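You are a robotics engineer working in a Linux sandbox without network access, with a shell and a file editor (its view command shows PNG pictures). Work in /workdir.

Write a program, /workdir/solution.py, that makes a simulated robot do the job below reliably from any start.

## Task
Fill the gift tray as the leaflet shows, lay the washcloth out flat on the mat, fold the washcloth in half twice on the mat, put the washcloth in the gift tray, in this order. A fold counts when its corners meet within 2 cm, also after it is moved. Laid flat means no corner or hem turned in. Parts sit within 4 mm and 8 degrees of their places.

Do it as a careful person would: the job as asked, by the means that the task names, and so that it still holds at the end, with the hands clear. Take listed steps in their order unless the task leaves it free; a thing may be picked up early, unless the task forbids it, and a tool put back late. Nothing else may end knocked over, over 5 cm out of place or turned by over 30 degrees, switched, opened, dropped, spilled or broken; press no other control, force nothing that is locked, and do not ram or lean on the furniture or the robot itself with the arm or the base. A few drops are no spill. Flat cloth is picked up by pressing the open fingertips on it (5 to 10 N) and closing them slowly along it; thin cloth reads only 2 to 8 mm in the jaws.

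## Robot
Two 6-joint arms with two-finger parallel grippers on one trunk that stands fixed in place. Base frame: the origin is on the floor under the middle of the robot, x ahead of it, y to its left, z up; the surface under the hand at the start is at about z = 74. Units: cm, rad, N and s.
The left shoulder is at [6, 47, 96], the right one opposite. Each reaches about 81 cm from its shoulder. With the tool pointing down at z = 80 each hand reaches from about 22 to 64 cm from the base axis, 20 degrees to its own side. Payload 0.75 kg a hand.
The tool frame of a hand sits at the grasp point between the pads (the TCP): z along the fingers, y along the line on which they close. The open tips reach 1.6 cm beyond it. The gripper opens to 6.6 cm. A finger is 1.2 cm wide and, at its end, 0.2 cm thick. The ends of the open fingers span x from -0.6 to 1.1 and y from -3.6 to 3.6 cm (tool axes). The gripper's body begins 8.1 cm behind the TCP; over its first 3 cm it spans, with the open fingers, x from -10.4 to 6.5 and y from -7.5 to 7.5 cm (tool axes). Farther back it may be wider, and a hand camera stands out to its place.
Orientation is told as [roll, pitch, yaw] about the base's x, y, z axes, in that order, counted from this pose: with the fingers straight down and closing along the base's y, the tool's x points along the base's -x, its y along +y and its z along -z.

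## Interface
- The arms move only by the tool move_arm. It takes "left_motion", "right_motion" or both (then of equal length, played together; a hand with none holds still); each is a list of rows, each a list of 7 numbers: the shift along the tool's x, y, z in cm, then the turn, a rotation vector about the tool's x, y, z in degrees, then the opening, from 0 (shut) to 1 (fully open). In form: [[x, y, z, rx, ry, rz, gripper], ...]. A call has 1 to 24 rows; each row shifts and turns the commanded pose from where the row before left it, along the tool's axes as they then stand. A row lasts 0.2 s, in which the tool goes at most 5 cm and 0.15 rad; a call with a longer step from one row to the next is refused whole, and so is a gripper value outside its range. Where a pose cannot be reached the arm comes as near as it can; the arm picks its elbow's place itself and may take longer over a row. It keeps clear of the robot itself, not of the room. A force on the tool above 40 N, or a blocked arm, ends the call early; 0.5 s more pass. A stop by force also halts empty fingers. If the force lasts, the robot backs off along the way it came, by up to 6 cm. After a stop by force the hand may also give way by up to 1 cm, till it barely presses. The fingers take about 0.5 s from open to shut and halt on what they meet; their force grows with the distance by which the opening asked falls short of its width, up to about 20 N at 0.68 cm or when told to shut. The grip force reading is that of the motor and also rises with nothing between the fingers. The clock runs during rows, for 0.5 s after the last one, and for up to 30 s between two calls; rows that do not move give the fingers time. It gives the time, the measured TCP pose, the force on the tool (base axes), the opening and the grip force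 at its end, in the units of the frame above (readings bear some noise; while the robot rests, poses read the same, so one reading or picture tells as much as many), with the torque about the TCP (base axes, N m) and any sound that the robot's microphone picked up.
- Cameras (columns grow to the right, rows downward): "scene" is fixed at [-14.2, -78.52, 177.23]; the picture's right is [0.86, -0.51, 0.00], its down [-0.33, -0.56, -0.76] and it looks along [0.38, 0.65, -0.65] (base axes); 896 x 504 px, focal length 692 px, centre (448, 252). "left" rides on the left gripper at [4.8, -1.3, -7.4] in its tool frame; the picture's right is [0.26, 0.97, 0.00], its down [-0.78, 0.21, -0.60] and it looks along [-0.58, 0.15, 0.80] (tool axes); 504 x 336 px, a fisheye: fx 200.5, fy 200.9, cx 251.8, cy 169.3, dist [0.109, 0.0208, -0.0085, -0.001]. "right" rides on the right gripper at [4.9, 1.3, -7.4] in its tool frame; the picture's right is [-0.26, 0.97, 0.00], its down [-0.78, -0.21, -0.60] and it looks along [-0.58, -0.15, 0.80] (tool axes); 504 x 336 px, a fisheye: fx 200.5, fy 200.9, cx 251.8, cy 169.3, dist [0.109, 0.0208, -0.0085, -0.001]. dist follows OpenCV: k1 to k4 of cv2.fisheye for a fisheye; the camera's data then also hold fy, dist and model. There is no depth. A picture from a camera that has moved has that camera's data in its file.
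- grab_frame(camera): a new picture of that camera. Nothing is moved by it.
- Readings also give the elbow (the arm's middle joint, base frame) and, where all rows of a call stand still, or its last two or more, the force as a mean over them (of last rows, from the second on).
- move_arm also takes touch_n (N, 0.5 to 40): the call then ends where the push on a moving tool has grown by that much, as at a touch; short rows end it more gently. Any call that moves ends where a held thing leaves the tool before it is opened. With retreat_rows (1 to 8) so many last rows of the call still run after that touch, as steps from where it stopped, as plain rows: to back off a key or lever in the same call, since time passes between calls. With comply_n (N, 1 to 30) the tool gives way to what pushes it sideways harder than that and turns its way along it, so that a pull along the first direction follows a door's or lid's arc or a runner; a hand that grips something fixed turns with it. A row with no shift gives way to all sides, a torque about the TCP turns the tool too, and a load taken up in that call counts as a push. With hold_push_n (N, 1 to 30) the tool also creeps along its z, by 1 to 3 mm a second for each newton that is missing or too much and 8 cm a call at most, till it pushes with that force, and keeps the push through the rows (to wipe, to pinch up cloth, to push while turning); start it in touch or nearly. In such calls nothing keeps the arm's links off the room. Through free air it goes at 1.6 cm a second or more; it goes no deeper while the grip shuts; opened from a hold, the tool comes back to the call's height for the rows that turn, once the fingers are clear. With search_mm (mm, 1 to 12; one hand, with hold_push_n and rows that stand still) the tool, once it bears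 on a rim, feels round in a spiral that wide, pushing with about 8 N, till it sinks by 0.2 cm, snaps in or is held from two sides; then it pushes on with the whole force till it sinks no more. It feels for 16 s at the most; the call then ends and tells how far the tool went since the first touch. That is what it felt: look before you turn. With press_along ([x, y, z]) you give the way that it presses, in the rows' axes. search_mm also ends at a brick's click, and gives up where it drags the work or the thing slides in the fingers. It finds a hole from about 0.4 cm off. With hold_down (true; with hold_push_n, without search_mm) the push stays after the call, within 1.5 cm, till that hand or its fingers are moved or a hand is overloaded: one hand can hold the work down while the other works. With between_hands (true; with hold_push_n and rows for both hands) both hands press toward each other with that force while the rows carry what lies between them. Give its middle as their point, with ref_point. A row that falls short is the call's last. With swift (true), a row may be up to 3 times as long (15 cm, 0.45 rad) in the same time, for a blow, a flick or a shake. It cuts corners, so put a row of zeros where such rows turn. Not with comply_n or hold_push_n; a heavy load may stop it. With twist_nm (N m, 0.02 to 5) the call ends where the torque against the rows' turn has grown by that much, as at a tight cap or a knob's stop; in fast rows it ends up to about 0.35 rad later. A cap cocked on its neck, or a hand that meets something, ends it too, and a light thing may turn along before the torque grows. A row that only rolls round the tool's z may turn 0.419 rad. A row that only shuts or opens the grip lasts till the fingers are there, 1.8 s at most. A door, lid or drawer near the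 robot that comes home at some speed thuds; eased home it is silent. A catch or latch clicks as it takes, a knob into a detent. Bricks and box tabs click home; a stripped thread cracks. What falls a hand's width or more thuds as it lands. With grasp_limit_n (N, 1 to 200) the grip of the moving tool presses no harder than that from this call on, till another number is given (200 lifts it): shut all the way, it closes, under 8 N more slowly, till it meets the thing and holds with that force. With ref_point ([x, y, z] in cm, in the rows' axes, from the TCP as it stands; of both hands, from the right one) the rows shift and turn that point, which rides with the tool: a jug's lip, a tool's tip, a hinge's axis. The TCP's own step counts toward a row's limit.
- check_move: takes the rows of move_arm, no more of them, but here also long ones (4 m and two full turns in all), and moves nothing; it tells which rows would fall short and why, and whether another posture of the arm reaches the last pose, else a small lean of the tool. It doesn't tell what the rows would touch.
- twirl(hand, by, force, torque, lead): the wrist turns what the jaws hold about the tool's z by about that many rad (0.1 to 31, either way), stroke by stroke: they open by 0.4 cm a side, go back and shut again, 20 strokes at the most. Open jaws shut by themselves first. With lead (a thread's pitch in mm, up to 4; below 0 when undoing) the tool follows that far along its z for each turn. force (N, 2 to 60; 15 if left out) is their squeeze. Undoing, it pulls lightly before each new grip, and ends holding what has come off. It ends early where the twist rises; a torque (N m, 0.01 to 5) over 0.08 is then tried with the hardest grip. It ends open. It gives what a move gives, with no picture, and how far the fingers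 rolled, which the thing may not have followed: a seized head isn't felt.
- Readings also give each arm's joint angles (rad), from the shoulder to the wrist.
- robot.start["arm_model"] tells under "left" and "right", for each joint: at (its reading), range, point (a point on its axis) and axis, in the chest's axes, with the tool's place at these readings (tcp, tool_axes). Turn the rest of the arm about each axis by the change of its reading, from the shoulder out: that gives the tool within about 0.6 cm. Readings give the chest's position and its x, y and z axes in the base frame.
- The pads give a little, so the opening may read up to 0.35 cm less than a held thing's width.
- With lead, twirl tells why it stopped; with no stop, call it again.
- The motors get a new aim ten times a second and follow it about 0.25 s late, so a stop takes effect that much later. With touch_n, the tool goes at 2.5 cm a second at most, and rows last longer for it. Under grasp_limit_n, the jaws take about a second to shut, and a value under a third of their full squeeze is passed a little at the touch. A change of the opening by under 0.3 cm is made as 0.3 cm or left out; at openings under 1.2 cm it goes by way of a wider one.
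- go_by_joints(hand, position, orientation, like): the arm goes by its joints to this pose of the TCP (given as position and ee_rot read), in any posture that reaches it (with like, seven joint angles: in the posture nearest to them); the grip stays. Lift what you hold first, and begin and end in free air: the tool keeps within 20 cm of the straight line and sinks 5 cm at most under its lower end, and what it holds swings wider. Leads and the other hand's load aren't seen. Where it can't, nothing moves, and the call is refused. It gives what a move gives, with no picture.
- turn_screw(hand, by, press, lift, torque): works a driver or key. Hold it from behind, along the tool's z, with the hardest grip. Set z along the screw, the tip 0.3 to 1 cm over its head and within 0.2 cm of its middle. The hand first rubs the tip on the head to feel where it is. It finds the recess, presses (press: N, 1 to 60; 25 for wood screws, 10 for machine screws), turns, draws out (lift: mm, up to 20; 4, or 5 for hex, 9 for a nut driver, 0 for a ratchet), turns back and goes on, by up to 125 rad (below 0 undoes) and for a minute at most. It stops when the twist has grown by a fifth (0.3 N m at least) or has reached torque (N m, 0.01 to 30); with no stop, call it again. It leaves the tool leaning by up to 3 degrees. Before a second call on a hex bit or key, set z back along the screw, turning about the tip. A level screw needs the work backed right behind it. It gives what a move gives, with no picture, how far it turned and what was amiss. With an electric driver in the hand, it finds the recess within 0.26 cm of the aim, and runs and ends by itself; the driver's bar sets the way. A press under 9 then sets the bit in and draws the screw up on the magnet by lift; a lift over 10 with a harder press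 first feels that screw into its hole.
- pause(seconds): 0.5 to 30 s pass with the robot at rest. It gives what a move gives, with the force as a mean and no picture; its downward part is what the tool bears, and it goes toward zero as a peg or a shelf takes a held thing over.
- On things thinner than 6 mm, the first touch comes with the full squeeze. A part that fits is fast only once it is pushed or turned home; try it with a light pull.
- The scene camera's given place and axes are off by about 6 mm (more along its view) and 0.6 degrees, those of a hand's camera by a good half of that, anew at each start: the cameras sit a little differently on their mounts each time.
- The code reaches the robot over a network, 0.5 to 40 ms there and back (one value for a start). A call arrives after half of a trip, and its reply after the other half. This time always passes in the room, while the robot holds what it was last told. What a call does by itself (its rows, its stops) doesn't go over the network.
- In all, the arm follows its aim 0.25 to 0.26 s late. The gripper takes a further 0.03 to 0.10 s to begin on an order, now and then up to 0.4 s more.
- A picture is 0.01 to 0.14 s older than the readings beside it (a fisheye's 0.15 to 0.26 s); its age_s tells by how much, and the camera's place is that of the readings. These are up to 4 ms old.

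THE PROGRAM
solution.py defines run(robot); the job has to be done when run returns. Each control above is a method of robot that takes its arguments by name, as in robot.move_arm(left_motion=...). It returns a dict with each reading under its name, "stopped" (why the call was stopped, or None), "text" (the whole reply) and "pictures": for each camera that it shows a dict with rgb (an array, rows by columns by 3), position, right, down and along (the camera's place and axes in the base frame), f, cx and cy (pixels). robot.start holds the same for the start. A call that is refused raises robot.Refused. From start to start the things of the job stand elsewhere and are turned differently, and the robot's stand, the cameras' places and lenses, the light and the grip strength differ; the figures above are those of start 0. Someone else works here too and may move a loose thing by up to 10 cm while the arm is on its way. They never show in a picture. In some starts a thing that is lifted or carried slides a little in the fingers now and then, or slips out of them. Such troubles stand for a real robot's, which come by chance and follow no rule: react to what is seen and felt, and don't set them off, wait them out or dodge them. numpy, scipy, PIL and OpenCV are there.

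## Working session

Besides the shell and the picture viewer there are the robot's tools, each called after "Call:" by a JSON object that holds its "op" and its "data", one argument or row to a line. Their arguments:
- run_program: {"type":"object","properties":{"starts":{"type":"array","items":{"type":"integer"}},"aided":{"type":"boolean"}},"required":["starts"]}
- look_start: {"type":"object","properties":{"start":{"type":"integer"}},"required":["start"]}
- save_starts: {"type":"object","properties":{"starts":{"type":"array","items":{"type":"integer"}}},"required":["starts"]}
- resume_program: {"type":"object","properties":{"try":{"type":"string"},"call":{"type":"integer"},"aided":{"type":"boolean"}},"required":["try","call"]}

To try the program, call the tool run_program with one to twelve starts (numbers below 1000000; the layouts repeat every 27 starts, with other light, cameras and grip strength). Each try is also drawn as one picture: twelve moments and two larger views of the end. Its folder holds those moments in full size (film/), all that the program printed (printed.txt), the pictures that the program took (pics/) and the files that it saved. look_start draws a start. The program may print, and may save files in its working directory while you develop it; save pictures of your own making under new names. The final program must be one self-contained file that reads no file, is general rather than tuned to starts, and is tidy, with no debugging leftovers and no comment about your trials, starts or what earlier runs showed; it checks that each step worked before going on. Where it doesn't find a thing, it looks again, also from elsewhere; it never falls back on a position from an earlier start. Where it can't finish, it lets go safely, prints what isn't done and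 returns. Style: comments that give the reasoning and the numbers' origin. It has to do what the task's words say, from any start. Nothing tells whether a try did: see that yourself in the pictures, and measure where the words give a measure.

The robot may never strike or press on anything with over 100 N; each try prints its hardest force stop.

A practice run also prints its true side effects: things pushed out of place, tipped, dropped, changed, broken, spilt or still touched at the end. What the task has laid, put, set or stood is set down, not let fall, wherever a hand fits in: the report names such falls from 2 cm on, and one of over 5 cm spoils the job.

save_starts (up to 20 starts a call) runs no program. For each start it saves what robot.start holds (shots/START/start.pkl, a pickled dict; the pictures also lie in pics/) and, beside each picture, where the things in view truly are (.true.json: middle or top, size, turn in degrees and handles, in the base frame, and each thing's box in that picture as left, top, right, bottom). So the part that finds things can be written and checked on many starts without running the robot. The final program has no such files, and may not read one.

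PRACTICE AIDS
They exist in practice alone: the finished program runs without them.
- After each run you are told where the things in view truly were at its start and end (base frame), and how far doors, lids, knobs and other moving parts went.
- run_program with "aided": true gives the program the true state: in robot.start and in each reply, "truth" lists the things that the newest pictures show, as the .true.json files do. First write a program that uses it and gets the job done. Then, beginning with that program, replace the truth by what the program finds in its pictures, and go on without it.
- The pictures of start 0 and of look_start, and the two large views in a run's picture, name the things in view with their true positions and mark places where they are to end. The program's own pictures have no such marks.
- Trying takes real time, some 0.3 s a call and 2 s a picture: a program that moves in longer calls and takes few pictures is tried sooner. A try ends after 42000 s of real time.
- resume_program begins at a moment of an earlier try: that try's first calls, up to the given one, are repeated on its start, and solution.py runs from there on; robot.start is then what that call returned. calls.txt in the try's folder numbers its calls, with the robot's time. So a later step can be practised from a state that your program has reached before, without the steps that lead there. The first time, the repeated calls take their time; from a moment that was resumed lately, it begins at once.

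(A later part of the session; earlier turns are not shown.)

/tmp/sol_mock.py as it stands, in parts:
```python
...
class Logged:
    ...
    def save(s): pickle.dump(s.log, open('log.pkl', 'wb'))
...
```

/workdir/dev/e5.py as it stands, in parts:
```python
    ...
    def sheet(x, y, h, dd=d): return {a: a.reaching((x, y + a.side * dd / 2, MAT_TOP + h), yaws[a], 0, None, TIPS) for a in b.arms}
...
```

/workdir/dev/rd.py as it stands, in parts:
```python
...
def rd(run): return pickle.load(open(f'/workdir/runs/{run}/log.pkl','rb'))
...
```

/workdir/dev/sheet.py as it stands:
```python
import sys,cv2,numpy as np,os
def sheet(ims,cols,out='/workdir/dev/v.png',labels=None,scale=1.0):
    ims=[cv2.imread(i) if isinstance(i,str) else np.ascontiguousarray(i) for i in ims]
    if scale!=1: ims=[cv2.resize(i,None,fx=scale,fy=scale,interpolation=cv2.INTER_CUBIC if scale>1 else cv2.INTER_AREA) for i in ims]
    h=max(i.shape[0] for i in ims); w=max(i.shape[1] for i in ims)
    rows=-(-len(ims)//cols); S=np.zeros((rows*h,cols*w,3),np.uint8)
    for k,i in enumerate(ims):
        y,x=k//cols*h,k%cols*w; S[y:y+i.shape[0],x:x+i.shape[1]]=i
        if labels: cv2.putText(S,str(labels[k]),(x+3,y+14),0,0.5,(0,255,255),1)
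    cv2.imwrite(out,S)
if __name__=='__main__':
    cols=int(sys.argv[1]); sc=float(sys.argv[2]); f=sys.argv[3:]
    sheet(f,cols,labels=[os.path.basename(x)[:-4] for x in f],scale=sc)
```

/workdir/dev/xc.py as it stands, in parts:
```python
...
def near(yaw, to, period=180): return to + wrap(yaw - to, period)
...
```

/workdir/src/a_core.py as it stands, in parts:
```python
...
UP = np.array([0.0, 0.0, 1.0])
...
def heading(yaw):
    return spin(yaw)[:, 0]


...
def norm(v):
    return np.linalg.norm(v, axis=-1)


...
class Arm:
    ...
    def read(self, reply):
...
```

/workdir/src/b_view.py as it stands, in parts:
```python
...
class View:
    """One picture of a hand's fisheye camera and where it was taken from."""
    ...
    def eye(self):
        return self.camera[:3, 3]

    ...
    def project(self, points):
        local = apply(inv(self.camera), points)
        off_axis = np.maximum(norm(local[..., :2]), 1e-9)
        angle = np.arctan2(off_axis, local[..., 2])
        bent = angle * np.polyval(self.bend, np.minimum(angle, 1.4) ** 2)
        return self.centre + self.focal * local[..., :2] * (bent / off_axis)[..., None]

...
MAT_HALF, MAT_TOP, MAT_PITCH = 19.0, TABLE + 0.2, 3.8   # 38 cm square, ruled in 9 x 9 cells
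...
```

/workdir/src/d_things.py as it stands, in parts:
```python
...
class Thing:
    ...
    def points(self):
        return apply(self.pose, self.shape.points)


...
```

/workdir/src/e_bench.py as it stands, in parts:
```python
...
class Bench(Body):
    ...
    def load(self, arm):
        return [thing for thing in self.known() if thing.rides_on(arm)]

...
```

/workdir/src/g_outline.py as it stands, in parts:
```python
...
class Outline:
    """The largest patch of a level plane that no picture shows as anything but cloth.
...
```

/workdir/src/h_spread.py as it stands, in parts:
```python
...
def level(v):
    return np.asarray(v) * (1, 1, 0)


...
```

```bash
cd /workdir && sed -n 1,140p src/b_view.py && cat dev/rd.py && cat dev/t_f2.py dev/t_f1.py && ls runs/023_start244
```

```text
# ---------------------------------------------------------------------------
# Pictures
# ---------------------------------------------------------------------------

def finger_solids(width, margin=0.0):
    """Convex hulls of both fingers in the tool frame, as half spaces
    (normal, offset): a taper and the knuckle, fitted to their outlines."""
    solids = []
    for side in (1, -1):
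        gap = width / 2
        taper = [[0, -side, 0, -gap], [0, 0, 1, TIP], [1, 0, 0.11, 1.4], [-1, 0, 0.13, 0.65],
                 [0, side, 0.38, gap + 0.86], [0, 0, -1, 7]]
        knuckle = [[0, -side, 0, -gap - 0.5], [0, side, 0, gap + 3.9], [0, 0, 1, -3.0],
                   [1, 0, -0.28, 2.97], [-1, 0, 0, 2.2], [0, 0, -1, 9]]
        solids += [np.array(solid, float) + [0, 0, 0, margin] for solid in (taper, knuckle)]
    return solids


def entry(origin, directions, solid):
    """How far rays go till they enter a convex solid (inf where they miss it)."""
    rate = directions @ solid[:, :3].T
    t = (solid[:, 3] - solid[:, :3] @ origin) / np.where(np.abs(rate) < 1e-9, 1e-9, rate)
    near, far = np.where(rate < 0, t, 0).max(-1), np.where(rate >= 0, t, np.inf).min(-1)
    return np.where(near < far, near, np.inf)


def sample(image, pixels):
    """Bilinear values at an array of (column, row); zero outside the image."""
    flat = np.float32(pixels).reshape(-1, 2)
    padded = np.pad(flat, ((0, -len(flat) % 1024 + 1024), (0, 0))).reshape(-1, 1024, 2)
    values = cv2.remap(np.float32(image), padded, None, cv2.INTER_LINEAR)
    return values.reshape(-1, *image.shape[2:])[:len(flat)].reshape(pixels.shape[:-1] + image.shape[2:])


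def disc(radius):
    return cv2.getStructuringElement(cv2.MORPH_ELLIPSE, (2 * radius + 1,) * 2)


class View:
    """One picture of a hand's fisheye camera and where it was taken from."""

    def __init__(self, picture, camera, arm):
        self.rgb = np.float32(picture["rgb"])
        self.focal = np.array([picture["f"], picture["fy"]])
        self.centre = np.array([picture["cx"], picture["cy"]])
        self.bend = np.r_[picture["dist"][::-1], 1.0]
        self.camera, self.arm, self.q, self.tool = camera, arm, arm.q.copy(), arm.tool
        rows, columns = self.rgb.shape[:2]
        self.pixels = np.stack(np.meshgrid(np.arange(columns), np.arange(rows)), -1)
        # Usable pixels: inside the lens circle, above the gripper's rail (which
        # crosses the lowest 45 rows) and clear of the fingers.
        coarse = self.pixels[::2, ::2]
        mount = arm.mount()
        directions = self.own_rays(coarse) @ mount[:3, :3].T
        fingers = np.any([np.isfinite(entry(mount[:3, 3], directions, solid))
                          for solid in finger_solids(arm.width, 0.08)], axis=0)
        self.fingers = cv2.resize(np.uint8(fingers), (columns, rows), interpolation=cv2.INTER_NEAREST) > 0
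        self.lens = (norm(self.pixels - self.centre) < 245) & (self.pixels[..., 1] < rows - 45)
        self.clear = self.lens & ~self.fingers

    @property
    def eye(self):
        return self.camera[:3, 3]

    def own_rays(self, pixels):
        flat = (np.asarray(pixels, float) - self.centre) / self.focal
        bent = angle = np.maximum(norm(flat), 1e-9)
        for _ in range(10):
            angle = bent / np.polyval(self.bend, np.minimum(angle, 1.4) ** 2)
        return np.concatenate([flat * (np.sin(angle) / bent)[..., None], np.cos(angle)[..., None]], -1)

    def rays(self, pixels):
        return self.own_rays(pixels) @ self.camera[:3, :3].T

    def project(self, points):
        local = apply(inv(self.camera), points)
        off_axis = np.maximum(norm(local[..., :2]), 1e-9)
        angle = np.arctan2(off_axis, local[..., 2])
        bent = angle * np.polyval(self.bend, np.minimum(angle, 1.4) ** 2)
        return self.centre + self.focal * local[..., :2] * (bent / off_axis)[..., None]

    def on_level(self, pixels, z):
        """Where the pixels' rays meet the height z (far off if they never do)."""
        rays = self.rays(pixels)
        return self.eye + rays * ((z - self.eye[2]) / np.minimum(rays[..., 2], -1e-3))[..., None]

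    def at(self, image, points):
        return sample(image, self.project(points))

    def find_table_colour(self):
        """The table is the commonest bright hue within the arms' reach."""
        floor = self.on_level(self.pixels, TABLE)
        near = self.clear & (np.abs(floor[..., 0] - 42) < 22) & (np.abs(floor[..., 1]) < 60)
        colours = cv2.blur(self.rgb, (5, 5))[near] + 1
        colours = colours[colours[:, 1] > 1.04 * colours[:, 0]]
        greenness = colours[:, 1] ** 2 / (colours[:, 0] * colours[:, 2])
        return np.median(colours[greenness > np.percentile(greenness, 90) ** 0.7], axis=0)

    def balance(self, table_colour):
        """Takes out the camera's cast by the table's colour. In logs of red/green and
        blue/green, grey then lies at (0.18, 0.12) and each colour on a ray from it."""
        self.smooth = cv2.GaussianBlur(self.rgb, (0, 0), 0.8)
        logs = np.log((self.smooth + 2) / (table_colour + 2))
        red, blue = logs[..., 0] - logs[..., 1] - 0.18, logs[..., 2] - logs[..., 1] - 0.12
        # In a bright picture red is the first to clip; it may then be up to 30 % higher.
        clipped = (self.smooth[..., 0] > 250) & (self.smooth[..., 2] < 225)
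        red = red + np.log([1.0, 1.15, 1.3], dtype=np.float32)[:, None, None] * clipped
        self.hue, self.chroma, self.light = np.degrees(np.arctan2(blue, red)), np.hypot(red, blue), logs[..., 1]
        self.masks = {}

    def mask(self, colour):
        if colour not in self.masks:
            hue, spread, weakest, strongest, darkest, lightest = COLOURS[colour]
            fits = (np.abs(wrap(self.hue - hue)) <= spread) & (self.chroma >= weakest) & (self.chroma < strongest)
            fits = fits.any(0) & (self.light > darkest) & (self.light < lightest)
            if colour == "white":   # where red has clipped, pale wood differs from white only in blue
                fits = np.where(self.smooth[..., 0] > 250, self.smooth[..., 2] > 248, fits)
            self.masks[colour] = fits & self.clear
        return self.masks[colour]

    def moved_to(self, tool):
        """This picture's frame at another pose of the hand, to foresee what it would show."""
        view = copy.copy(self)
        view.tool, view.camera = tool, tool @ self.arm.mount()
        return view


# Hue and its spread, then the ranges of chroma and of light (log, against the
# table), measured on the things in bright and dim light.
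COLOURS = {
    "table": (-146, 30, 0.11, 0.4, -0.75, 9),
    "mat": (140, 35, 0.05, 0.4, -9, -0.2),
    "cloth": (-18, 14, 0.24, 9, -1.5, 9),
    "walnut": (-43, 10, 0.26, 9, -1.9, 0),
    "wood": (-67, 15, 0.1, 0.5, -1.0, 9),
    "any wood": (-57, 25, 0.1, 9, -1.9, 9),   # the tray with the insert in it
    "yellow": (-86, 16, 0.36, 9, -0.8, 9),
    "purple": (58, 16, 0.18, 9, -1.2, 9),
import sys,pickle,glob; sys.path.insert(0,'/workdir/dev')
import os,time
SRC=sorted(glob.glob('/workdir/src/[a-y]_*.py'))
exec(''.join(open(f).read() for f in SRC))
from sheet import sheet
np.set_printoptions(precision=2,suppress=True,linewidth=200)
def rd(run): return pickle.load(open(f'/workdir/runs/{run}/log.pkl','rb'))
def calls(log): return [e for e in log if e[0] not in ('note','start')]
def tdict(tr): return {a['name']+('_goal' if 'top' in a and a['name']=='gift tray' else ''):a for a in tr or []}
def views(log, final=True, only=None):
    """Views of a log; calibration pictures get the final calibration"""
    st=log[0][2]; arms={h:Arm(h,st) for h in ('left','right')}; out=[]; tr=tdict(st.get('truth'))
    cal=[k for n,k,r in log if n=='note' and k['tag']=='cal']
    for n,k,r in log:
        if r.get('truth'): tr={**tr,**tdict(r['truth'])}
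        if n=='grab_frame': pic=r['pictures'][k['camera']]
        if n=='note' and k['tag']=='view' and (only is None or k['n'] in only):
            a=arms[k['arm']]; a.q=k['q']; a.errors=k['errors']; a.mounts=k['mounts']; a.width=k['width']
            if final and cal and k['n']<=cal[0]['n']: a.errors=cal[0]['errors'][a.name]; a.mounts=cal[0]['mounts'][a.name]
            v=View(pic,a.tool@a.mount(),a); v.balance(k['colour']); v.truth=tr; v.n=k['n']; v.width=a.width; out.append(v)
    return out
def bgr(v): return np.uint8(v.rgb[:,:,::-1]).copy()
def TPv(v,name): a=v.truth[name]; return upright(*a['centre'],a.get('yaw',0))
def rectify(v,F,xr,yr,res,z=0):
    X,Y=np.meshgrid(np.arange(xr[0],xr[1],res),np.arange(yr[1],yr[0],-res))
    uv=v.project(apply(F,np.stack([X,Y,np.full_like(X,z)],-1))).astype(np.float32)
    return cv2.remap(bgr(v),uv[...,0],uv[...,1],cv2.INTER_CUBIC)
def says(run, grep=''):
    for n,k,r in rd(run):
        if n=='note' and k['tag']=='say' and grep in k['text']: print(f"[{k['n']} t{k['time']:.0f}]",k['text'])
def shots(log):
    """(call number, camera, picture, scene tag)"""
    out=[]; n=0
    for i,(nm,k,r) in enumerate(log):
        if nm in('note','start'): continue
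        n+=1
        if nm=='grab_frame':
            nx=log[i+1][1] if i+1<len(log) else {}
            out.append((n,k['camera'],r['pictures'][k['camera']],nx.get('name','')))
    return out
def crop(p,P,half=130):
    C=inv(camera_pose(p)); c=apply(C,P); u=np.array([p['cx'],p['cy']])+p['f']*c[:2]/c[2]; h=int(half*140/c[2])
    im=cv2.getRectSubPix(np.ascontiguousarray(p['rgb'][:,:,::-1]),(3*h,2*h),tuple(map(float,u))); return cv2.resize(im,(504,336),interpolation=cv2.INTER_CUBIC)
def film(run,lo=0,hi=9999,cams=('scene','left','right'),cols=5,scale=0.75,P=(40,0,85),half=130,out='/workdir/dev/v.png',show=True):
    S=[s for s in shots(rd(run)) if lo<=s[0]<=hi and s[1] in cams]
    ims=[crop(p,P,half) if c=='scene' else p['rgb'][:,:,::-1] for n,c,p,t in S]; lab=[f'{run[-2:]} {n} {c[0]} {t}' for n,c,p,t in S]
    if show: sheet(ims,cols,labels=lab,scale=scale,out=out)
    return ims,lab
TN={'tray':'gift tray','insert':'wooden insert','candle':'lavender candle','bottle':'bath salts bottle','lip balm':'lip balm','soap':'honey soap','card':'gift card','card rest':'card rest'}
SHAPES=[TRAY,INSERT,CANDLE,BOTTLE,BALM,SOAP,CARD,REST]
def calG(log):
    cal=[k for n,k,r in log if n=='note' and k['tag']=='cal'][0]
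    for n,k,r in log:
        t=tdict(r.get('truth'))
        if 'mat' in t: return cal['mat']@inv(upright(*t['mat']['top'],0))
def truepose(tr,sh,G):
    a=tr[TN[sh.name]]; return G@upright(*a['centre'],a['yaw'])@pose((0,0,-a['size'][2]/2))
import sys,pickle,glob,numpy as np
np.set_printoptions(precision=2,suppress=True,linewidth=220)
R=[]
for f in sorted(sum([glob.glob(f'/workdir/runs/{r}*/log.pkl') for r in sys.argv[1:]],[])):
    S=[k for n,k,r in pickle.load(open(f,'rb')) if n=='note' and k['tag']=='state']; d={}
    for k in S:
        d[k['name']]=k
        if k['name']=='released':
            b=d['before']; u=np.array(b['d']); w=-np.array(b['h']); L=lambda P: np.stack([np.array(P)@u,np.array(P)@w],-1)
            C0=L(b['C']); o=np.argsort(C0[:,0]); A,B=o[:2],o[2:]; C=L(k['C']); t=C[A].mean(0)-C[B].mean(0)
            g=L(d['goal']['goal']); tip=L(d['down']['tip']); st=L(b['start']); pin=L(d['shut']['tip'])
            row=[d['shut']['w'],d['goal']['w'],*t,*(C[A].mean(0)-tip),*(g-C[B].mean(0)),*(tip-g),*(C0[A].mean(0)-L(d['pressed']['tip'])),abs(C0[A[0],0]-C0[A[1],0]),d['pressed']['F'][2],d['down']['tip'][2]-74.2]
            R.append(row); print(f.split('/')[3][-3:],' '.join(f'{x:5.2f}' for x in row))
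R=np.array(R); print('    wshut wlift   t_u   t_w top-tip      goal-B       tip-goal     A-pressed     s     F    z'); print('   ',R.mean(0)); print('   ',R.std(0))
X=np.c_[np.ones(len(R)),R[:,1]]; c=np.linalg.lstsq(X,R[:,4],rcond=None)[0]; print(c,(R[:,4]-X@c).std())
X=np.c_[np.ones(len(R)),np.maximum(0,R[:,1]-0.7)]; c=np.linalg.lstsq(X,R[:,4],rcond=None)[0]; print(c,(R[:,4]-X@c).std())
X=np.c_[np.ones(len(R)),R[:,0]]; c=np.linalg.lstsq(X,R[:,4],rcond=None)[0]; print(c,(R[:,4]-X@c).std())
exec(open('/workdir/dev/rd.py').read())
import re
np.set_printoptions(precision=1,suppress=True,linewidth=220)
for f in sorted(sum([glob.glob(f'/workdir/runs/{r}*/log.pkl') for r in sys.argv[1:]],[])):
    log=pickle.load(open(f,'rb')); st=log[0][2]; arms={h:Arm(h,st) for h in('left','right')}
    cal=[k for n,k,r in log if n=='note' and k['tag']=='cal'][0]
    for i,(n,k,r) in enumerate(log):
        if n=='note' and k['tag']=='view':
            arms[k['arm']].errors=k['errors']; arms[k['arm']].mounts=k['mounts']
        if n=='note' and k['tag']=='state' and k['name']=='FLAT':
            C=np.array(k['C']); j=i
            while j<len(log) and not(log[j][0]=='note' and log[j][1]['tag']=='say' and log[j][1]['text'].startswith('pinch')): j+=1
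            if j>=len(log): continue
            rs=[e[2] for e in log[i:j] if e[0]=='move_arm']
            f1=[e[1] for e in log[j:] if e[0]=='note' and e[1]['tag']=='state' and e[1]['name'] in('fold1','laid1')]
            if not f1: continue
            D=np.array(f1[0]['C']); s=f'{f.split("/")[3]} {k["n"]:3d} '
            for h,side in(('left',1),('right',-1)):
                a=arms[h]; o=np.argsort(-side*C[:,1])[:2]; o=o[np.argsort(C[o,0])]; u=unit(C[o[1]]-C[o[0]]); mid=C[o].mean(0)
                tp=[]
                for r_ in rs[-2:]:
                    a.read(r_); t=tips_of(a.tool)-mid; tp.append(t)
                # near corner (small x) lands ... report offsets far-near along -x
                e=D[o[1]]-D[o[0]]
                s+=f'| {h[0]} len {norm(C[o[1]]-C[o[0]]):.1f} pinch {tp[0]@u:5.2f} {tp[1]@u:5.2f} in {-side*tp[1][1]:.1f} w {rs[-1][h+"_gripper_width"]:.2f} F {rs[-2][h+"_contact_force"][2]:2.0f} far-near out {-e[0]:5.1f} y {e[1]:4.1f} dz {e[2]:4.1f} '
            print(s)
calls.txt
film
film.png
log.pkl
pics
printed.txt
solution.py
```

```bash
cd /workdir && cat > dev/t_sup.py <<'EOF'
exec(open('/workdir/dev/rd.py').read())
D=pickle.load(open('/workdir/dev/cache_corners.pkl','rb'))
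for o in D: v=View.__new__(View); v.__dict__=o['view']; o['view']=v
TH=np.radians([5,15,30,45,60,75,85]); R={}
for o in D:
    u,w,v,name=o['u'],o['w'],o['view'],o['name']
    C=o['C'][[3,2]] if name=='before' else o['C'][:2] if name=='goal' else o['C']; u=-u if name=='before' else u
    z=MAT_TOP+0.5; P=v.eye+(C-v.eye)*((v.eye[2]-z)/(v.eye[2]-C[:,2:])); near=P.mean(0)
    out=Outline([v],(near[:2]-8,near[:2]+8),z,0.08); dirs=np.outer(np.cos(TH),u)+np.outer(np.sin(TH),w)
    sp=out.points[out.real]
    if len(sp)<10: continue
    tip=sp[(sp@(u+w)).argmax()]; sp=sp[norm(sp-tip)<3.5]
    r=(sp@dirs.T).max(0)-(P@dirs.T).max(0); R.setdefault(name,[]).append(r)
    if '-v' in sys.argv: print(o['run'],o['n'],name,r,'eye',(v.eye-near)@np.c_[u,w,UP],'z',C[:,2]-MAT_TOP)
for k,r in R.items(): r=np.array(r); print(k,len(r),'med',np.median(r,0),'mad',1.48*np.median(np.abs(r-np.median(r,0)),0),'sd',r.std(0))
EOF
python3 dev/t_sup.py -v | awk 'NR<=45 || /med/'
```

```text
244 134 before [-0.   -0.06 -0.07 -0.08 -0.09 -0.07 -0.03] eye [-2.55  3.06 20.4 ] z [0.3 0.5]
244 141 goal [0.48 0.15 0.08 0.06 0.03 0.02 0.04] eye [ 9.21  5.22 28.96] z [0.4 1.9]
244 155 closeup [0.58 0.31 0.19 0.12 0.05 0.02 0.01] eye [11.93  3.5  13.63] z [0.3 1.  2.  2.9]
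244 158 closeup [0.28 0.27 0.29 0.19 0.19 0.21 0.23] eye [ 3.   11.94 13.65] z [0.3 1.  2.  2.9]
244 163 cbefore [-0.07 -0.1  -0.15 -0.16 -0.13 -0.1  -0.04] eye [-2.62 -3.41 19.6 ] z [0.3 1.  2.  2.9]
244 176 cdone [ 0.07 -0.01 -0.04 -0.05 -0.05 -0.04 -0.01] eye [ 1.63  1.73 19.75] z [0.4 0.9 1.9 2.7]
244 179 cbefore [ 0.05  0.02 -0.01 -0.    0.    0.02  0.07] eye [-8.9   0.4  19.29] z [0.4 0.9 1.9 2.7]
244 193 cdone [ 0.28  0.09 -0.01 -0.05 -0.02  0.03  0.08] eye [-6.39  5.44 19.53] z [0.5 0.6 0.4 1.8]
244 197 closeup [ 0.15  0.09  0.02 -0.02 -0.04 -0.02  0.01] eye [10.89  2.83 12.96] z [0.5 0.6 0.4 1.8]
244 200 closeup [0.3  0.16 0.13 0.11 0.11 0.11 0.13] eye [ 2.99 11.04 13.09] z [0.5 0.6 0.4 1.8]
244 205 cbefore [ 0.27  0.08  0.02 -0.01  0.02  0.07  0.19] eye [-10.5   -0.13  19.87] z [0.5 0.6 0.4 1.8]
244 219 cdone [ 0.92  0.13 -0.56 -1.2  -1.77 -2.21 -2.42] eye [-9.13  2.9  19.53] z [0.3 0.3 0.5 0.9]
244 286 before [-0.04 -0.1  -0.15 -0.18 -0.14 -0.03  0.01] eye [-2.32  2.59 20.6 ] z [0.3 1.7]
244 293 goal [ 0.14  0.02 -0.   -0.03 -0.01  0.05  0.1 ] eye [ 9.74  5.27 28.77] z [0.3 0.7]
244 307 closeup [ 0.21  0.1   0.03 -0.   -0.01  0.02  0.04] eye [11.17  3.04 12.92] z [0.3 0.6 0.3 1.7]
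244 311 cbefore [ 0.2  -0.05 -0.08 -0.07 -0.05  0.01  0.1 ] eye [ 2.84 -3.76 20.35] z [0.3 0.6 0.3 1.7]
244 325 cdone [0.31 0.   0.01 0.05 0.11 0.22 0.21] eye [ 5.55 -0.75 19.52] z [0.3 1.1 0.3 1.2]
244 328 cbefore [0.51 0.38 0.28 0.21 0.18 0.14 0.2 ] eye [ 1.96  3.33 19.45] z [0.3 1.1 0.3 1.2]
244 340 cdone [0.2  0.16 0.11 0.05 0.03 0.01 0.01] eye [ 1.03  3.09 19.6 ] z [0.3 0.8 0.7 1.7]
244 343 closeup [ 0.32  0.25  0.17  0.1   0.06  0.01 -0.01] eye [11.04  3.08 12.92] z [0.3 0.8 0.7 1.7]
244 346 closeup [0.24 0.23 0.2  0.19 0.19 0.19 0.21] eye [ 2.69 11.06 13.24] z [0.3 0.8 0.7 1.7]
244 350 cbefore [ 0.09  0.07  0.02 -0.02 -0.05 -0.04 -0.02] eye [ 1.94 -0.43 20.5 ] z [0.3 0.8 0.7 1.7]
244 364 cdone [ 0.16  0.13  0.07  0.   -0.03 -0.02 -0.  ] eye [ 2.42  3.13 19.76] z [1.1 0.8 0.3 0.8]
245 145 before [ 0.12  0.02 -0.06 -0.11 -0.13 -0.1  -0.05] eye [-2.45  3.12 21.34] z [0.3 0.7]
245 152 goal [ 0.17  0.06  0.03 -0.03 -0.05 -0.03  0.03] eye [10.48  5.02 28.72] z [0.3 0.5]
245 166 closeup [ 0.19  0.1  -0.02 -0.08 -0.1  -0.09 -0.04] eye [11.14  3.12 12.74] z [0.3 0.4 0.3 1.4]
245 169 closeup [ 0.19  0.07 -0.01 -0.03 -0.01  0.03  0.16] eye [ 2.82 11.09 12.86] z [0.3 0.4 0.3 1.4]
245 174 cbefore [ 0.33  0.2   0.07 -0.02 -0.07 -0.06 -0.13] eye [-8.54  0.62 20.06] z [0.3 0.4 0.3 1.4]
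245 188 cdone [ 0.46  0.17  0.03 -0.31 -0.63 -0.64 -0.46] eye [-7.36  4.72 19.6 ] z [0.3 1.2 0.6 2.9]
245 191 cbefore [ 0.19  0.12  0.03 -0.05 -0.09 -0.06 -0.11] eye [-11.19  -0.11  20.82] z [0.3 1.2 0.6 2.9]
245 205 cdone [ 0.79 -0.27 -1.41 -2.4  -3.23 -3.84 -4.1 ] eye [-10.39   1.96  20.65] z [0.5 0.4 0.3 2. ]
245 209 closeup [ 0.13  0.02 -0.03 -0.04 -0.03  0.02  0.06] eye [11.07  3.14 12.87] z [0.5 0.4 0.3 2. ]
245 297 before [ 0.15  0.05 -0.07 -0.11 -0.11 -0.1  -0.06] eye [-2.72  3.22 21.33] z [0.3 1.3]
245 304 goal [ 0.31  0.22 -0.02 -0.09 -0.08 -0.04  0.  ] eye [ 9.33  4.86 28.79] z [0.3 1.3]
245 318 closeup [ 0.09  0.02 -0.07 -0.12 -0.15 -0.12 -0.07] eye [11.46  3.1  13.05] z [0.3 0.8 0.9 2.1]
245 321 closeup [ 0.13  0.06  0.   -0.05 -0.05 -0.03  0.15] eye [ 2.72 11.75 13.17] z [0.3 0.8 0.9 2.1]
245 325 cbefore [ 0.13  0.03 -0.06 -0.11 -0.12 -0.09 -0.03] eye [ 2.51  2.86 19.4 ] z [0.3 0.8 0.9 2.1]
245 337 cdone [ 0.07  0.03 -0.01 -0.02 -0.02 -0.01  0.01] eye [ 2.67  4.02 19.44] z [0.3 1.1 1.4 3.7]
245 340 cbefore [ 0.07  0.02 -0.03 -0.07 -0.07 -0.05  0.02] eye [ 2.43 -0.55 20.3 ] z [0.3 1.1 1.4 3.7]
247 168 before [0.14 0.06 0.15 0.14 0.15 0.21 0.24] eye [-2.62  3.47 20.69] z [0.3 0.3]
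247 175 goal [ 0.5   0.27  0.04  0.   -0.04 -0.01  0.05] eye [10.26  5.08 28.77] z [0.3 2. ]
247 189 closeup [ 0.06  0.08  0.11  0.18  0.23 -0.22 -0.24] eye [ 3.1  11.68 13.44] z [0.3 0.9 1.7 2.2]
247 192 closeup [ 0.58  0.36  0.17  0.16  0.19 -0.12 -0.08] eye [11.66  3.2  13.21] z [0.3 0.9 1.7 2.2]
247 196 cbefore [-0.33 -0.81 -0.71 -0.51 -0.27 -0.02 -0.05] eye [-1.75 -0.5  20.14] z [0.3 0.9 1.7 2.2]
247 342 before [0.21 0.14 0.06 0.08 0.06 0.07 0.09] eye [-2.32  3.44 20.67] z [0.3 0.5]
before 18 med [ 0.05 -0.05 -0.07 -0.11 -0.09 -0.02  0.02] mad [0.09 0.07 0.08 0.07 0.06 0.08 0.08] sd [0.08 0.08 0.1  0.12 0.11 0.1  0.1 ]
goal 18 med [ 0.17  0.07 -0.02 -0.08 -0.08 -0.05  0.02] mad [0.12 0.09 0.07 0.07 0.07 0.05 0.04] sd [0.15 0.1  0.06 0.1  0.09 0.08 0.07]
closeup 51 med [ 0.19  0.09  0.03 -0.   -0.    0.02  0.01] mad [0.13 0.1  0.1  0.12 0.1  0.12 0.14] sd [0.18 0.12 0.12 0.12 0.12 0.16 0.44]
cbefore 30 med [ 0.1   0.02 -0.05 -0.07 -0.07 -0.05 -0.02] mad [0.15 0.12 0.1  0.1  0.1  0.09 0.1 ] sd [0.35 0.33 0.28 0.21 0.15 0.1  0.1 ]
cdone 26 med [ 0.21  0.05 -0.02 -0.04 -0.04 -0.02 -0.01] mad [0.19 0.12 0.09 0.1  0.08 0.08 0.08] sd [0.79 0.67 0.6  0.61 0.72 0.86 1.  ]
```

```bash
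cd /workdir && cat > dev/t_dat.py <<'EOF'
exec(open('/workdir/dev/rd.py').read())
D=pickle.load(open('/workdir/dev/cache_corners.pkl','rb')); last=None
for o in D:
    L=(o['C']-[0,0,MAT_TOP])@np.c_[o['u'],o['w'],UP]; OB,IB,IT,OT=L; z=L[:,2]
    if o['name']=='before': print(o['run'],'STRIP a',(IT-OT)[:2],'b',(IB-OB)[:2],'z',z); last=None
    elif o['name'] in('closeup','cbefore','cdone'):
        k=L[:,:2]-L[:,:2].mean(0)
        if last is None or np.abs(k-last).max()>0.1:
            print('     ',o['name'],'d',(IT-OT)[:2],'b',(IB-OB)[:2],'t',((IT+OT-IB-OB)/2)[:2],'z',z,'gap %.2f'%cdist(k,k).max(), '' if last is None else 'change %s'%(k-last).ravel())
        last=k
EOF
python3 dev/t_dat.py
```

```text
244 STRIP a [0.74 1.68] b [ 0.56 -1.61] z [0.4 1.9 0.5 0.3]
      closeup d [1.43 1.16] b [ 0.67 -1.22] t [0.16 0.3 ] z [0.3 1.  2.  2.9] gap 1.84 
      cdone d [1.41 0.26] b [ 0.97 -1.33] t [0.53 1.29] z [0.4 0.9 1.9 2.7] gap 2.21 change [-0.34 -0.44 -0.04 -0.55  0.18  0.05  0.2   0.95]
      cdone d [ 1.4  -0.04] b [ 1.39 -0.44] t [0.54 1.49] z [0.5 0.6 0.4 1.8] gap 2.30 change [-0.21 -0.54  0.21  0.34 -0.   -0.05  0.01  0.25]
      cdone d [ 1.9  -0.05] b [ 5.45 -2.14] t [1.44 1.46] z [0.3 0.3 0.5 0.9] gap 5.85 change [-2.48  0.86  1.58 -0.84  0.7  -0.02  0.2  -0.01]
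244 STRIP a [1.52 0.86] b [ 0.85 -1.92] z [0.3 0.8 1.7 0.3]
      closeup d [0.31 0.39] b [ 1.05 -1.93] t [2.51 0.49] z [0.3 0.6 0.3 1.7] gap 3.21 
      cdone d [-1.63 -1.16] b [ 0.95 -2.02] t [ 1.39 -0.23] z [0.3 1.1 0.3 1.2] gap 2.77 change [ 0.61  0.41  0.51  0.31 -1.53 -1.14  0.41  0.42]
      cdone d [-0.1  0.2] b [ 0.87 -1.42] t [2.92 0.93] z [0.3 0.8 0.7 1.7] gap 3.41 change [-0.72 -0.88 -0.81 -0.28  1.53  1.26 -0.   -0.1 ]
      cdone d [-0.29  0.31] b [ 1.66 -1.64] t [3.61 0.36] z [1.1 0.8 0.3 0.8] gap 4.63 change [-0.74  0.39  0.05  0.17  0.24 -0.23  0.44 -0.34]
245 STRIP a [1.02 1.28] b [ 0.86 -2.12] z [0.3 0.6 0.7 0.3]
      closeup d [0.51 0.79] b [ 1.06 -2.02] t [2.21 0.26] z [0.3 0.4 0.3 1.4] gap 3.01 
      cdone d [0.61 0.29] b [1.2  0.18] t [1.93 1.41] z [0.3 1.2 0.6 2.9] gap 3.28 change [ 0.07 -1.68  0.21  0.52 -0.09  0.33 -0.18  0.83]
      cdone d [1.91 0.66] b [2.04 2.06] t [2.37 0.86] z [0.5 0.4 0.3 2. ] gap 4.88 change [-0.64 -0.66  0.2   1.22  0.87 -0.09 -0.43 -0.47]
245 STRIP a [0.5 1.2] b [ 0.8 -1.3] z [0.3 1.3 1.3 0.3]
      closeup d [0.8 1. ] b [ 0.9 -1.2] t [ 2.15 -0.  ] z [0.3 0.8 0.9 2.1] gap 3.00 
      cdone d [1.9 0.6] b [-0.1 -0.1] t [1.2  0.95] z [0.3 1.1 1.4 3.7] gap 2.56 change [ 0.97 -1.03 -0.02  0.08  0.08  0.27 -1.02  0.68]
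247 STRIP a [0.61 1.1 ] b [ 1.19 -1.31] z [0.3 2.  0.3 0.3]
      closeup d [0.9  0.69] b [ 1.09 -0.91] t [ 2.5  -0.62] z [0.3 0.9 1.7 2.2] gap 3.57 
247 STRIP a [1.3 1.5] b [ 1.4 -1.7] z [0.8 0.8 0.5 0.3]
      closeup d [1.7 2.1] b [ 1.5 -1.6] t [ 1.   -0.65] z [0.8 0.6 1.4 3.2] gap 2.70 
      cdone d [0.7 2.1] b [ 1.6 -1.2] t [ 1.85 -0.65] z [1.6 0.9 1.6 2.8] gap 3.25 change [-0.47 -0.2  -0.38  0.2  -0.07 -0.    0.92  0.  ]
      cdone d [1.6 0.6] b [ 8.2 -3.6] t [ 3.8 -0.9] z [0.5 0.3 1.1 2.2] gap 9.02 change [-4.28  1.32  2.33 -1.07  1.43 -0.87  0.52  0.63]
253 STRIP a [0.88 1.81] b [ 0.81 -1.39] z [0.3 2.2 0.4 0.3]
      closeup d [0.48 1.51] b [ 1.11 -0.89] t [ 2.3  -0.18] z [0.3 0.8 1.1 2.4] gap 3.10 
      cdone d [-0.31  0.8 ] b [ 1.3  -0.39] t [2.59 0.63] z [0.3 0.3 0.3 1.9] gap 3.40 change [-0.24 -0.65 -0.05 -0.15 -0.25  0.05  0.54  0.76]
      cdone d [0.19 0.8 ] b [0.9  0.31] t [2.73 1.48] z [0.7 1.  1.5 2.2] gap 3.86 change [ 0.13 -0.77 -0.27 -0.08  0.32  0.43 -0.18  0.42]
253 STRIP a [0.78 1.41] b [ 0.62 -0.99] z [0.3 0.8 0.3 0.3]
      closeup d [0.99 0.82] b [ 0.62 -0.99] t [ 0.8  -0.09] z [0.3 0.7 2.5 3. ] gap 1.61 
      cdone d [ 1.4  -0.28] b [ 1.32 -1.58] t [ 1.16 -0.53] z [0.3 0.6 2.3 2.6] gap 2.92 change [-0.53  0.52  0.18 -0.07  0.39 -0.77 -0.03  0.32]
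      cdone d [ 1.2  -0.28] b [ 1.02 -1.08] t [ 1.6  -0.28] z [0.3 0.3 1.1 2.6] gap 2.88 change [-0.07 -0.38 -0.38  0.12  0.12  0.13  0.32  0.13]
      cdone d [ 1.51 -0.78] b [ 0.71 -0.59] t [1.68 1.03] z [0.5 0.4 1.2 2.4] gap 2.82 change [ 0.11 -0.9  -0.19 -0.4   0.19  0.4  -0.11  0.9 ]
254 STRIP a [0.67 1.12] b [2.05 1.56] z [0.2 1.1 1.8 0.7]
      closeup d [1.18 0.64] b [1.85 1.66] t [2.43 0.58] z [0.2 0.6 0.3 1.9] gap 4.31 
254 STRIP a [0.79 1.3 ] b [ 0.71 -1.  ] z [0.3 0.8 1.7 0.3]
      closeup d [0.6 0.6] b [ 0.81 -1.  ] t [ 1.8  -0.09] z [0.3 0.8 0.3 2.1] gap 2.52 
      cdone d [ 0.6 -0.1] b [ 0.71 -1.  ] t [1.65 0.06] z [0.3 0.3 0.1 2.2] gap 2.35 change [ 0.13 -0.07  0.03 -0.07 -0.07 -0.28 -0.08  0.42]
      cdone d [ 0.6 -0.7] b [ 0.6 -0.4] t [1.09 1.56] z [0.3 0.5 0.1 1.9] gap 2.16 change [ 0.33 -1.05  0.23 -0.45 -0.28  0.45 -0.28  1.05]
      cdone d [ 1.1  -0.39] b [ 0.7 -0.1] t [1.39 1.36] z [0.5 1.8 1.7 3.4] gap 2.55 change [-0.2  -0.05 -0.1   0.25  0.4   0.05 -0.1  -0.25]
256 STRIP a [0.37 1.11] b [ 0.53 -1.19] z [0.4 0.8 0.4 0.3]
      closeup d [1.18 0.73] b [ 0.63 -0.98] t [ 3.02 -0.87] z [0.5 0.8 0.7 2. ] gap 4.05 
256 STRIP a [1.01 1.09] b [ 0.99 -1.21] z [0.3 1.  0.3 0.3]
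      closeup d [0.8 0.8] b [ 1.09 -1.11] t [ 2.54 -0.87] z [0.3 0.8 1.7 2.1] gap 3.64 
258 STRIP a [0.59 1.21] b [0.8  0.11] z [0.3 0.6 1.1 0.4]
      closeup d [1.39 0.61] b [0.8  0.11] t [ 2.01 -0.73] z [0.3 0.7 0.7 1.8] gap 3.13 
      cdone d [1.7  0.02] b [1.   0.01] t [ 2.06 -0.98] z [0.3 0.6 0.5 1.7] gap 3.54 change [-0.13  0.17  0.07  0.08  0.18 -0.42 -0.13  0.17]
      cdone d [ 1.4  -0.09] b [ 5.21 -1.25] t [ 4.51 -1.06] z [0.3 0.3 0.3 1.3] gap 8.00 change [-3.33  0.67  0.88 -0.59  1.08 -0.09  1.37  0.01]
258 STRIP a [-0.03  0.8 ] b [-0.09 -0.4 ] z [0.3 1.5 0.7 0.3]
      closeup d [ 2.21 -0.22] b [ 0.01 -0.4 ] t [1.5 0.1] z [0.3 0.9 1.7 3.4] gap 2.62 
262 STRIP a [0.6 0.9] b [ 0.49 -1.8 ] z [0.3 1.2 1.  0.7]
      closeup d [ 1.4  -0.01] b [ 0.49 -1.8 ] t [1.55 0.69] z [0.3 0.7 0.9 1.7] gap 2.56 
262 STRIP a [2.36 1.62] b [ 1.92 -2.37] z [0.3 1.4 0.3 0.4]
      closeup d [-0.35  1.41] b [ 2.12 -2.27] t [ 1.19 -0.24] z [0.3 0.6 1.7 1.9] gap 3.20 
      cdone d [-0.17  1.01] b [ 2.61 -2.59] t [ 1.53 -0.6 ] z [0.3 0.4 1.6 1.7] gap 3.78 change [-0.41  0.34  0.08  0.02  0.26 -0.38  0.08  0.02]
269 STRIP a [-0.19  1.  ] b [0.4 0.2] z [0.3 1.  1.2 0.3]
      closeup d [1.61 0.69] b [0.4 0.2] t [ 1.49 -1.06] z [0.3 0.9 0.9 2.5] gap 2.57 
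      cdone d [1.1  0.59] b [15.71  1.27] t [8.9  0.43] z [0.3 0.4 0.3 2.3] gap 17.36 change [-11.36  -1.28   3.95  -0.21   3.46   0.7    3.96   0.79]
269 STRIP a [0.23 2.1 ] b [0.6  0.09] z [0.3 1.1 1.1 0.3]
      closeup d [1.12 1.28] b [0.6  0.19] t [ 2.43 -1.29] z [0.3 0.8 0.3 2.6] gap 3.34 
      cdone d [0.71 0.89] b [ 0.1 -0. ] t [ 2.48 -1.19] z [0.3 0.9 0.3 2.6] gap 2.98 change [ 0.23  0.05 -0.28 -0.15 -0.18 -0.15  0.23  0.25]
      cdone d [1.71 0.88] b [0.11 0.6 ] t [1.2  0.33] z [0.4 0.9 1.2 3.5] gap 2.37 change [ 0.63 -1.06  0.64 -0.46 -0.14  0.75 -1.14  0.77]
      cdone d [1.51 0.98] b [-0.09  0.7 ] t [1.51 0.43] z [0.4 0.7 0.3 2.5] gap 2.56 change [-0.05 -0.1  -0.25  0.    0.05  0.1   0.25 -0.  ]
```

```bash
cd /workdir && cat > dev/layers.py <<'EOF'


# ---------------------------------------------------------------------------
# How the corners of the folded cloth lie on one another
# ---------------------------------------------------------------------------

NEAR_END, FAR_END, ON_MAT, IN_TRAY = range(4)   # both ends of the strip, then the packet in two places
SKEW = np.array([0.85, -0.65])
FACING = np.array([heading(angle)[:2] for angle in (20, 37, 53, 70)])


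class Layers:
    """The layers of plain cloth cannot be told apart in a picture, but its outline can be seen to
    1 mm, and a slanted view shifts high corners against low ones. So many guesses are drawn from
    the way that the folds scatter, and each wanders till it fits the outlines seen so far."""

    def __init__(self, chance):
        self.chance, self.sights = chance, {}
        self.luck = chance.normal(size=(300, 29))

    @staticmethod
    def corners(luck):
        """For each stage the corners of all guesses, bottom layer first."""
        wild = np.sinh(0.6 * luck) / 0.6   # big slips are not as rare as a bell curve has it
        skew = SKEW + wild[:, :2] * (0.45, 0.7)
        slide = (skew[:, :1] - skew[:, 1:]) / 3 + 0.3 * wild[:, 2:3] + 0.2 * wild[:, 3:5]
        near, far = np.c_[-slide[:, 0], skew[:, 0]], np.c_[slide[:, 1], skew[:, 1]]
        upper, lower = near + (1.75, -0.5) + 0.3 * wild[:, 5:7], far + 0.12 * wild[:, 7:9]
        packet = np.stack([-lower, lower, upper, -upper], 1) / 2
        packet[:, 2:] += 0.45 * wild[:, None, 9:11]
        places = np.hstack([np.stack([0 * near, near, 0 * far, far], 1), packet, packet + 0.25 * wild[:, 11:19].reshape(-1, 4, 2)])
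        heights = np.maximum(0.3, [0.1, 1.0] * 2 + [0.1, 0.7, 1.1, 2.3] * 2 + luck[:, 17:] * ([0.4, 0.7] * 2 + [0.4, 0.3, 0.75, 0.6] * 2))
        stages = np.split(np.dstack([places, heights]), (2, 4, 8), axis=1)
        return [stage - level(stage.max(1, keepdims=True)) for stage in stages]

    @staticmethod
    def misses(corners, sight):
        """How much farther than the guesses a picture shows the cloth to reach, in each direction."""
        eye, reach = sight
        shadows = eye[:2] + (corners - eye)[..., :2] * eye[2] / (eye[2] - corners[..., 2:])
        return reach - (shadows @ FACING.T).max(1)

    def misfit(self, luck):
        total, stages = 0.0, self.corners(luck)
        for stage, sights in self.sights.items():
            misses = np.stack([self.misses(stages[stage], sight) for sight in sights], 1)
            misses -= misses.mean(1, keepdims=True) @ FACING @ np.linalg.pinv(FACING)
            total = total + 2 * np.log1p((misses ** 2).mean(2) / (3 * 0.09 ** 2)).sum(1) * 2
        return total

    def add(self, stage, sights):
        self.sights[stage] = sights
        misfit = self.misfit(self.luck)
        for heat in np.maximum(np.geomspace(8, 0.125, 900), 1):
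            share = self.chance.uniform(size=self.luck.shape) ** 2 * (self.chance.uniform(size=self.luck.shape) < 0.12)
            luck = np.sqrt(1 - share ** 2) * self.luck + share * self.chance.normal(size=self.luck.shape)
            new = self.misfit(luck)
            better = new - misfit < heat * self.chance.exponential(size=len(luck))
            self.luck[better], misfit[better] = luck[better], new[better]
        return np.median(misfit)

    def gaps(self, stage):
        corners = self.corners(self.luck)[stage][..., :2]
        return norm(corners[:, None] - corners[:, :, None]).max((1, 2))
EOF
sed -i 's/size=(300, 29)/size=(300, 31)/; s/luck\[:, 17:\]/luck[:, 19:]/' dev/layers.py
cat > dev/t_lmc.py <<'EOF'
exec(open('/workdir/dev/rd.py').read()); exec(open('/workdir/dev/layers.py').read())
ch=np.random.default_rng(1); n=int(sys.argv[2])
SETS={'a':([(0,0),(-12,-12),(11,11)],[(0,0),(-17,-4),(-4,-17),(11,11)]),
      'b':([(0,0),(-17,-4),(-4,-17),(11,11)],[(0,0),(-17,-4),(-4,-17),(16,3),(3,16),(12,-12),(-12,12)]),
      'c':([(0,0)],[(0,0)]),
      'd':([(0,0),(-12,-12),(11,11)],[(0,0),(-15,-15),(14,-14),(-14,14),(15,15)])}
S=SETS[sys.argv[1]]; T=np.random.default_rng(5).normal(size=(n,31)); out=[]; t0=time.time()
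for k in range(n):
    true=Layers.corners(T[k:k+1]); L=Layers(ch); row=[]
    for st in range(4):
        t=ch.normal(0,0.1,2); sights=[]
        for e in S[st>1]:
            eye=np.r_[e,20.0]; r=-Layers.misses(true[st],(eye,0))[0]+FACING@(t+ch.normal(0,0.06,2))+ch.normal(0,0.05,4); sights.append((eye,r))
        if st==0: L.sights[0]=sights; continue
        m=L.add(st,sights); g=np.maximum(L.gaps(2),L.gaps(3)); row+=[(g<2).mean(),np.median(g)]
    G=max(cdist(true[s][0,:,:2],true[s][0,:,:2]).max() for s in(2,3)); out.append(row+[G,m])
out=np.array(out); np.save(f'/tmp/lmc_{sys.argv[1]}.npy',out); ok=out[:,6]<2
print(sys.argv[1],'time',(time.time()-t0)/n,'base',ok.mean(),'final err',(out[:,5]-out[:,6]).std(),'misfit',np.percentile(out[:,7],[50,90]))
for c,nm in((0,'strip'),(2,'mat'),(4,'tray')): print(nm,[f'{th}: acc {(out[:,c]>th).mean():.2f} ok {ok[out[:,c]>th].mean():.2f}' for th in(0.3,0.5,0.7,0.8,0.9)])
EOF
(OMP_NUM_THREADS=1 python3 dev/t_lmc.py a 50 & OMP_NUM_THREADS=1 python3 dev/t_lmc.py d 50; wait) 2>&1 | grep -v Warn
```

```text
  for c,nm in((0,'strip'),(2,'mat'),(4,'tray')): print(nm,[f'{th}: acc {(out[:,c]>th).mean():.2f} ok {ok[out[:,c]>th].mean():.2f}' for th in(0.3,0.5,0.7,0.8,0.9)])
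  ret = ret.dtype.type(ret / rcount)
a time 5.228891777992248 base 0.54 final err 0.5389987038752294 misfit [14.32 18.41]
strip ['0.3: acc 0.92 ok 0.54', '0.5: acc 0.52 ok 0.65', '0.7: acc 0.00 ok nan', '0.8: acc 0.00 ok nan', '0.9: acc 0.00 ok nan']
mat ['0.3: acc 0.88 ok 0.57', '0.5: acc 0.50 ok 0.60', '0.7: acc 0.14 ok 0.86', '0.8: acc 0.06 ok 1.00', '0.9: acc 0.00 ok nan']
tray ['0.3: acc 0.80 ok 0.62', '0.5: acc 0.56 ok 0.71', '0.7: acc 0.28 ok 0.79', '0.8: acc 0.16 ok 0.88', '0.9: acc 0.00 ok nan']
  for c,nm in((0,'strip'),(2,'mat'),(4,'tray')): print(nm,[f'{th}: acc {(out[:,c]>th).mean():.2f} ok {ok[out[:,c]>th].mean():.2f}' for th in(0.3,0.5,0.7,0.8,0.9)])
  ret = ret.dtype.type(ret / rcount)
d time 5.517564191818237 base 0.54 final err 0.5059517911150532 misfit [16.48 19.57]
strip ['0.3: acc 0.92 ok 0.54', '0.5: acc 0.52 ok 0.65', '0.7: acc 0.00 ok nan', '0.8: acc 0.00 ok nan', '0.9: acc 0.00 ok nan']
mat ['0.3: acc 0.86 ok 0.58', '0.5: acc 0.58 ok 0.69', '0.7: acc 0.18 ok 0.78', '0.8: acc 0.06 ok 1.00', '0.9: acc 0.00 ok nan']
tray ['0.3: acc 0.84 ok 0.62', '0.5: acc 0.58 ok 0.76', '0.7: acc 0.34 ok 0.71', '0.8: acc 0.16 ok 1.00', '0.9: acc 0.04 ok 1.00']
```

```bash
cd /workdir && cat > dev/t_cu.py <<'EOF'
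exec(open('/workdir/dev/rd.py').read())
D=pickle.load(open('/workdir/dev/cache_corners.pkl','rb'))
for o in D: v=View.__new__(View); v.__dict__=o['view']; o['view']=v
ims=[];lab=[]
for o in [o for o in D if o['name']==sys.argv[1]][int(sys.argv[2])::int(sys.argv[3])][:12]:
    v=o['view']; P=v.project(o['C']); c=P.mean(0); h=48; k=5
    im=cv2.getRectSubPix(np.uint8(v.rgb[:,:,::-1]).copy(),(2*h,int(1.5*h)),tuple(map(float,c))); im=cv2.resize(im,None,fx=k,fy=k,interpolation=cv2.INTER_CUBIC)
    for p,col in zip(P,[(255,0,0),(0,200,0),(0,255,255),(255,255,255)]):
        q=(p-c)*k+np.array(im.shape[1::-1])/2; cv2.circle(im,tuple(map(int,q)),3,col,-1)
    ims.append(im); lab.append(f"{o['run']} {o['n']}")
sheet(ims,4,labels=lab,scale=1,out='/workdir/dev/v.png')
EOF
python3 dev/t_cu.py closeup 0 4
```

```text
(no output)
```

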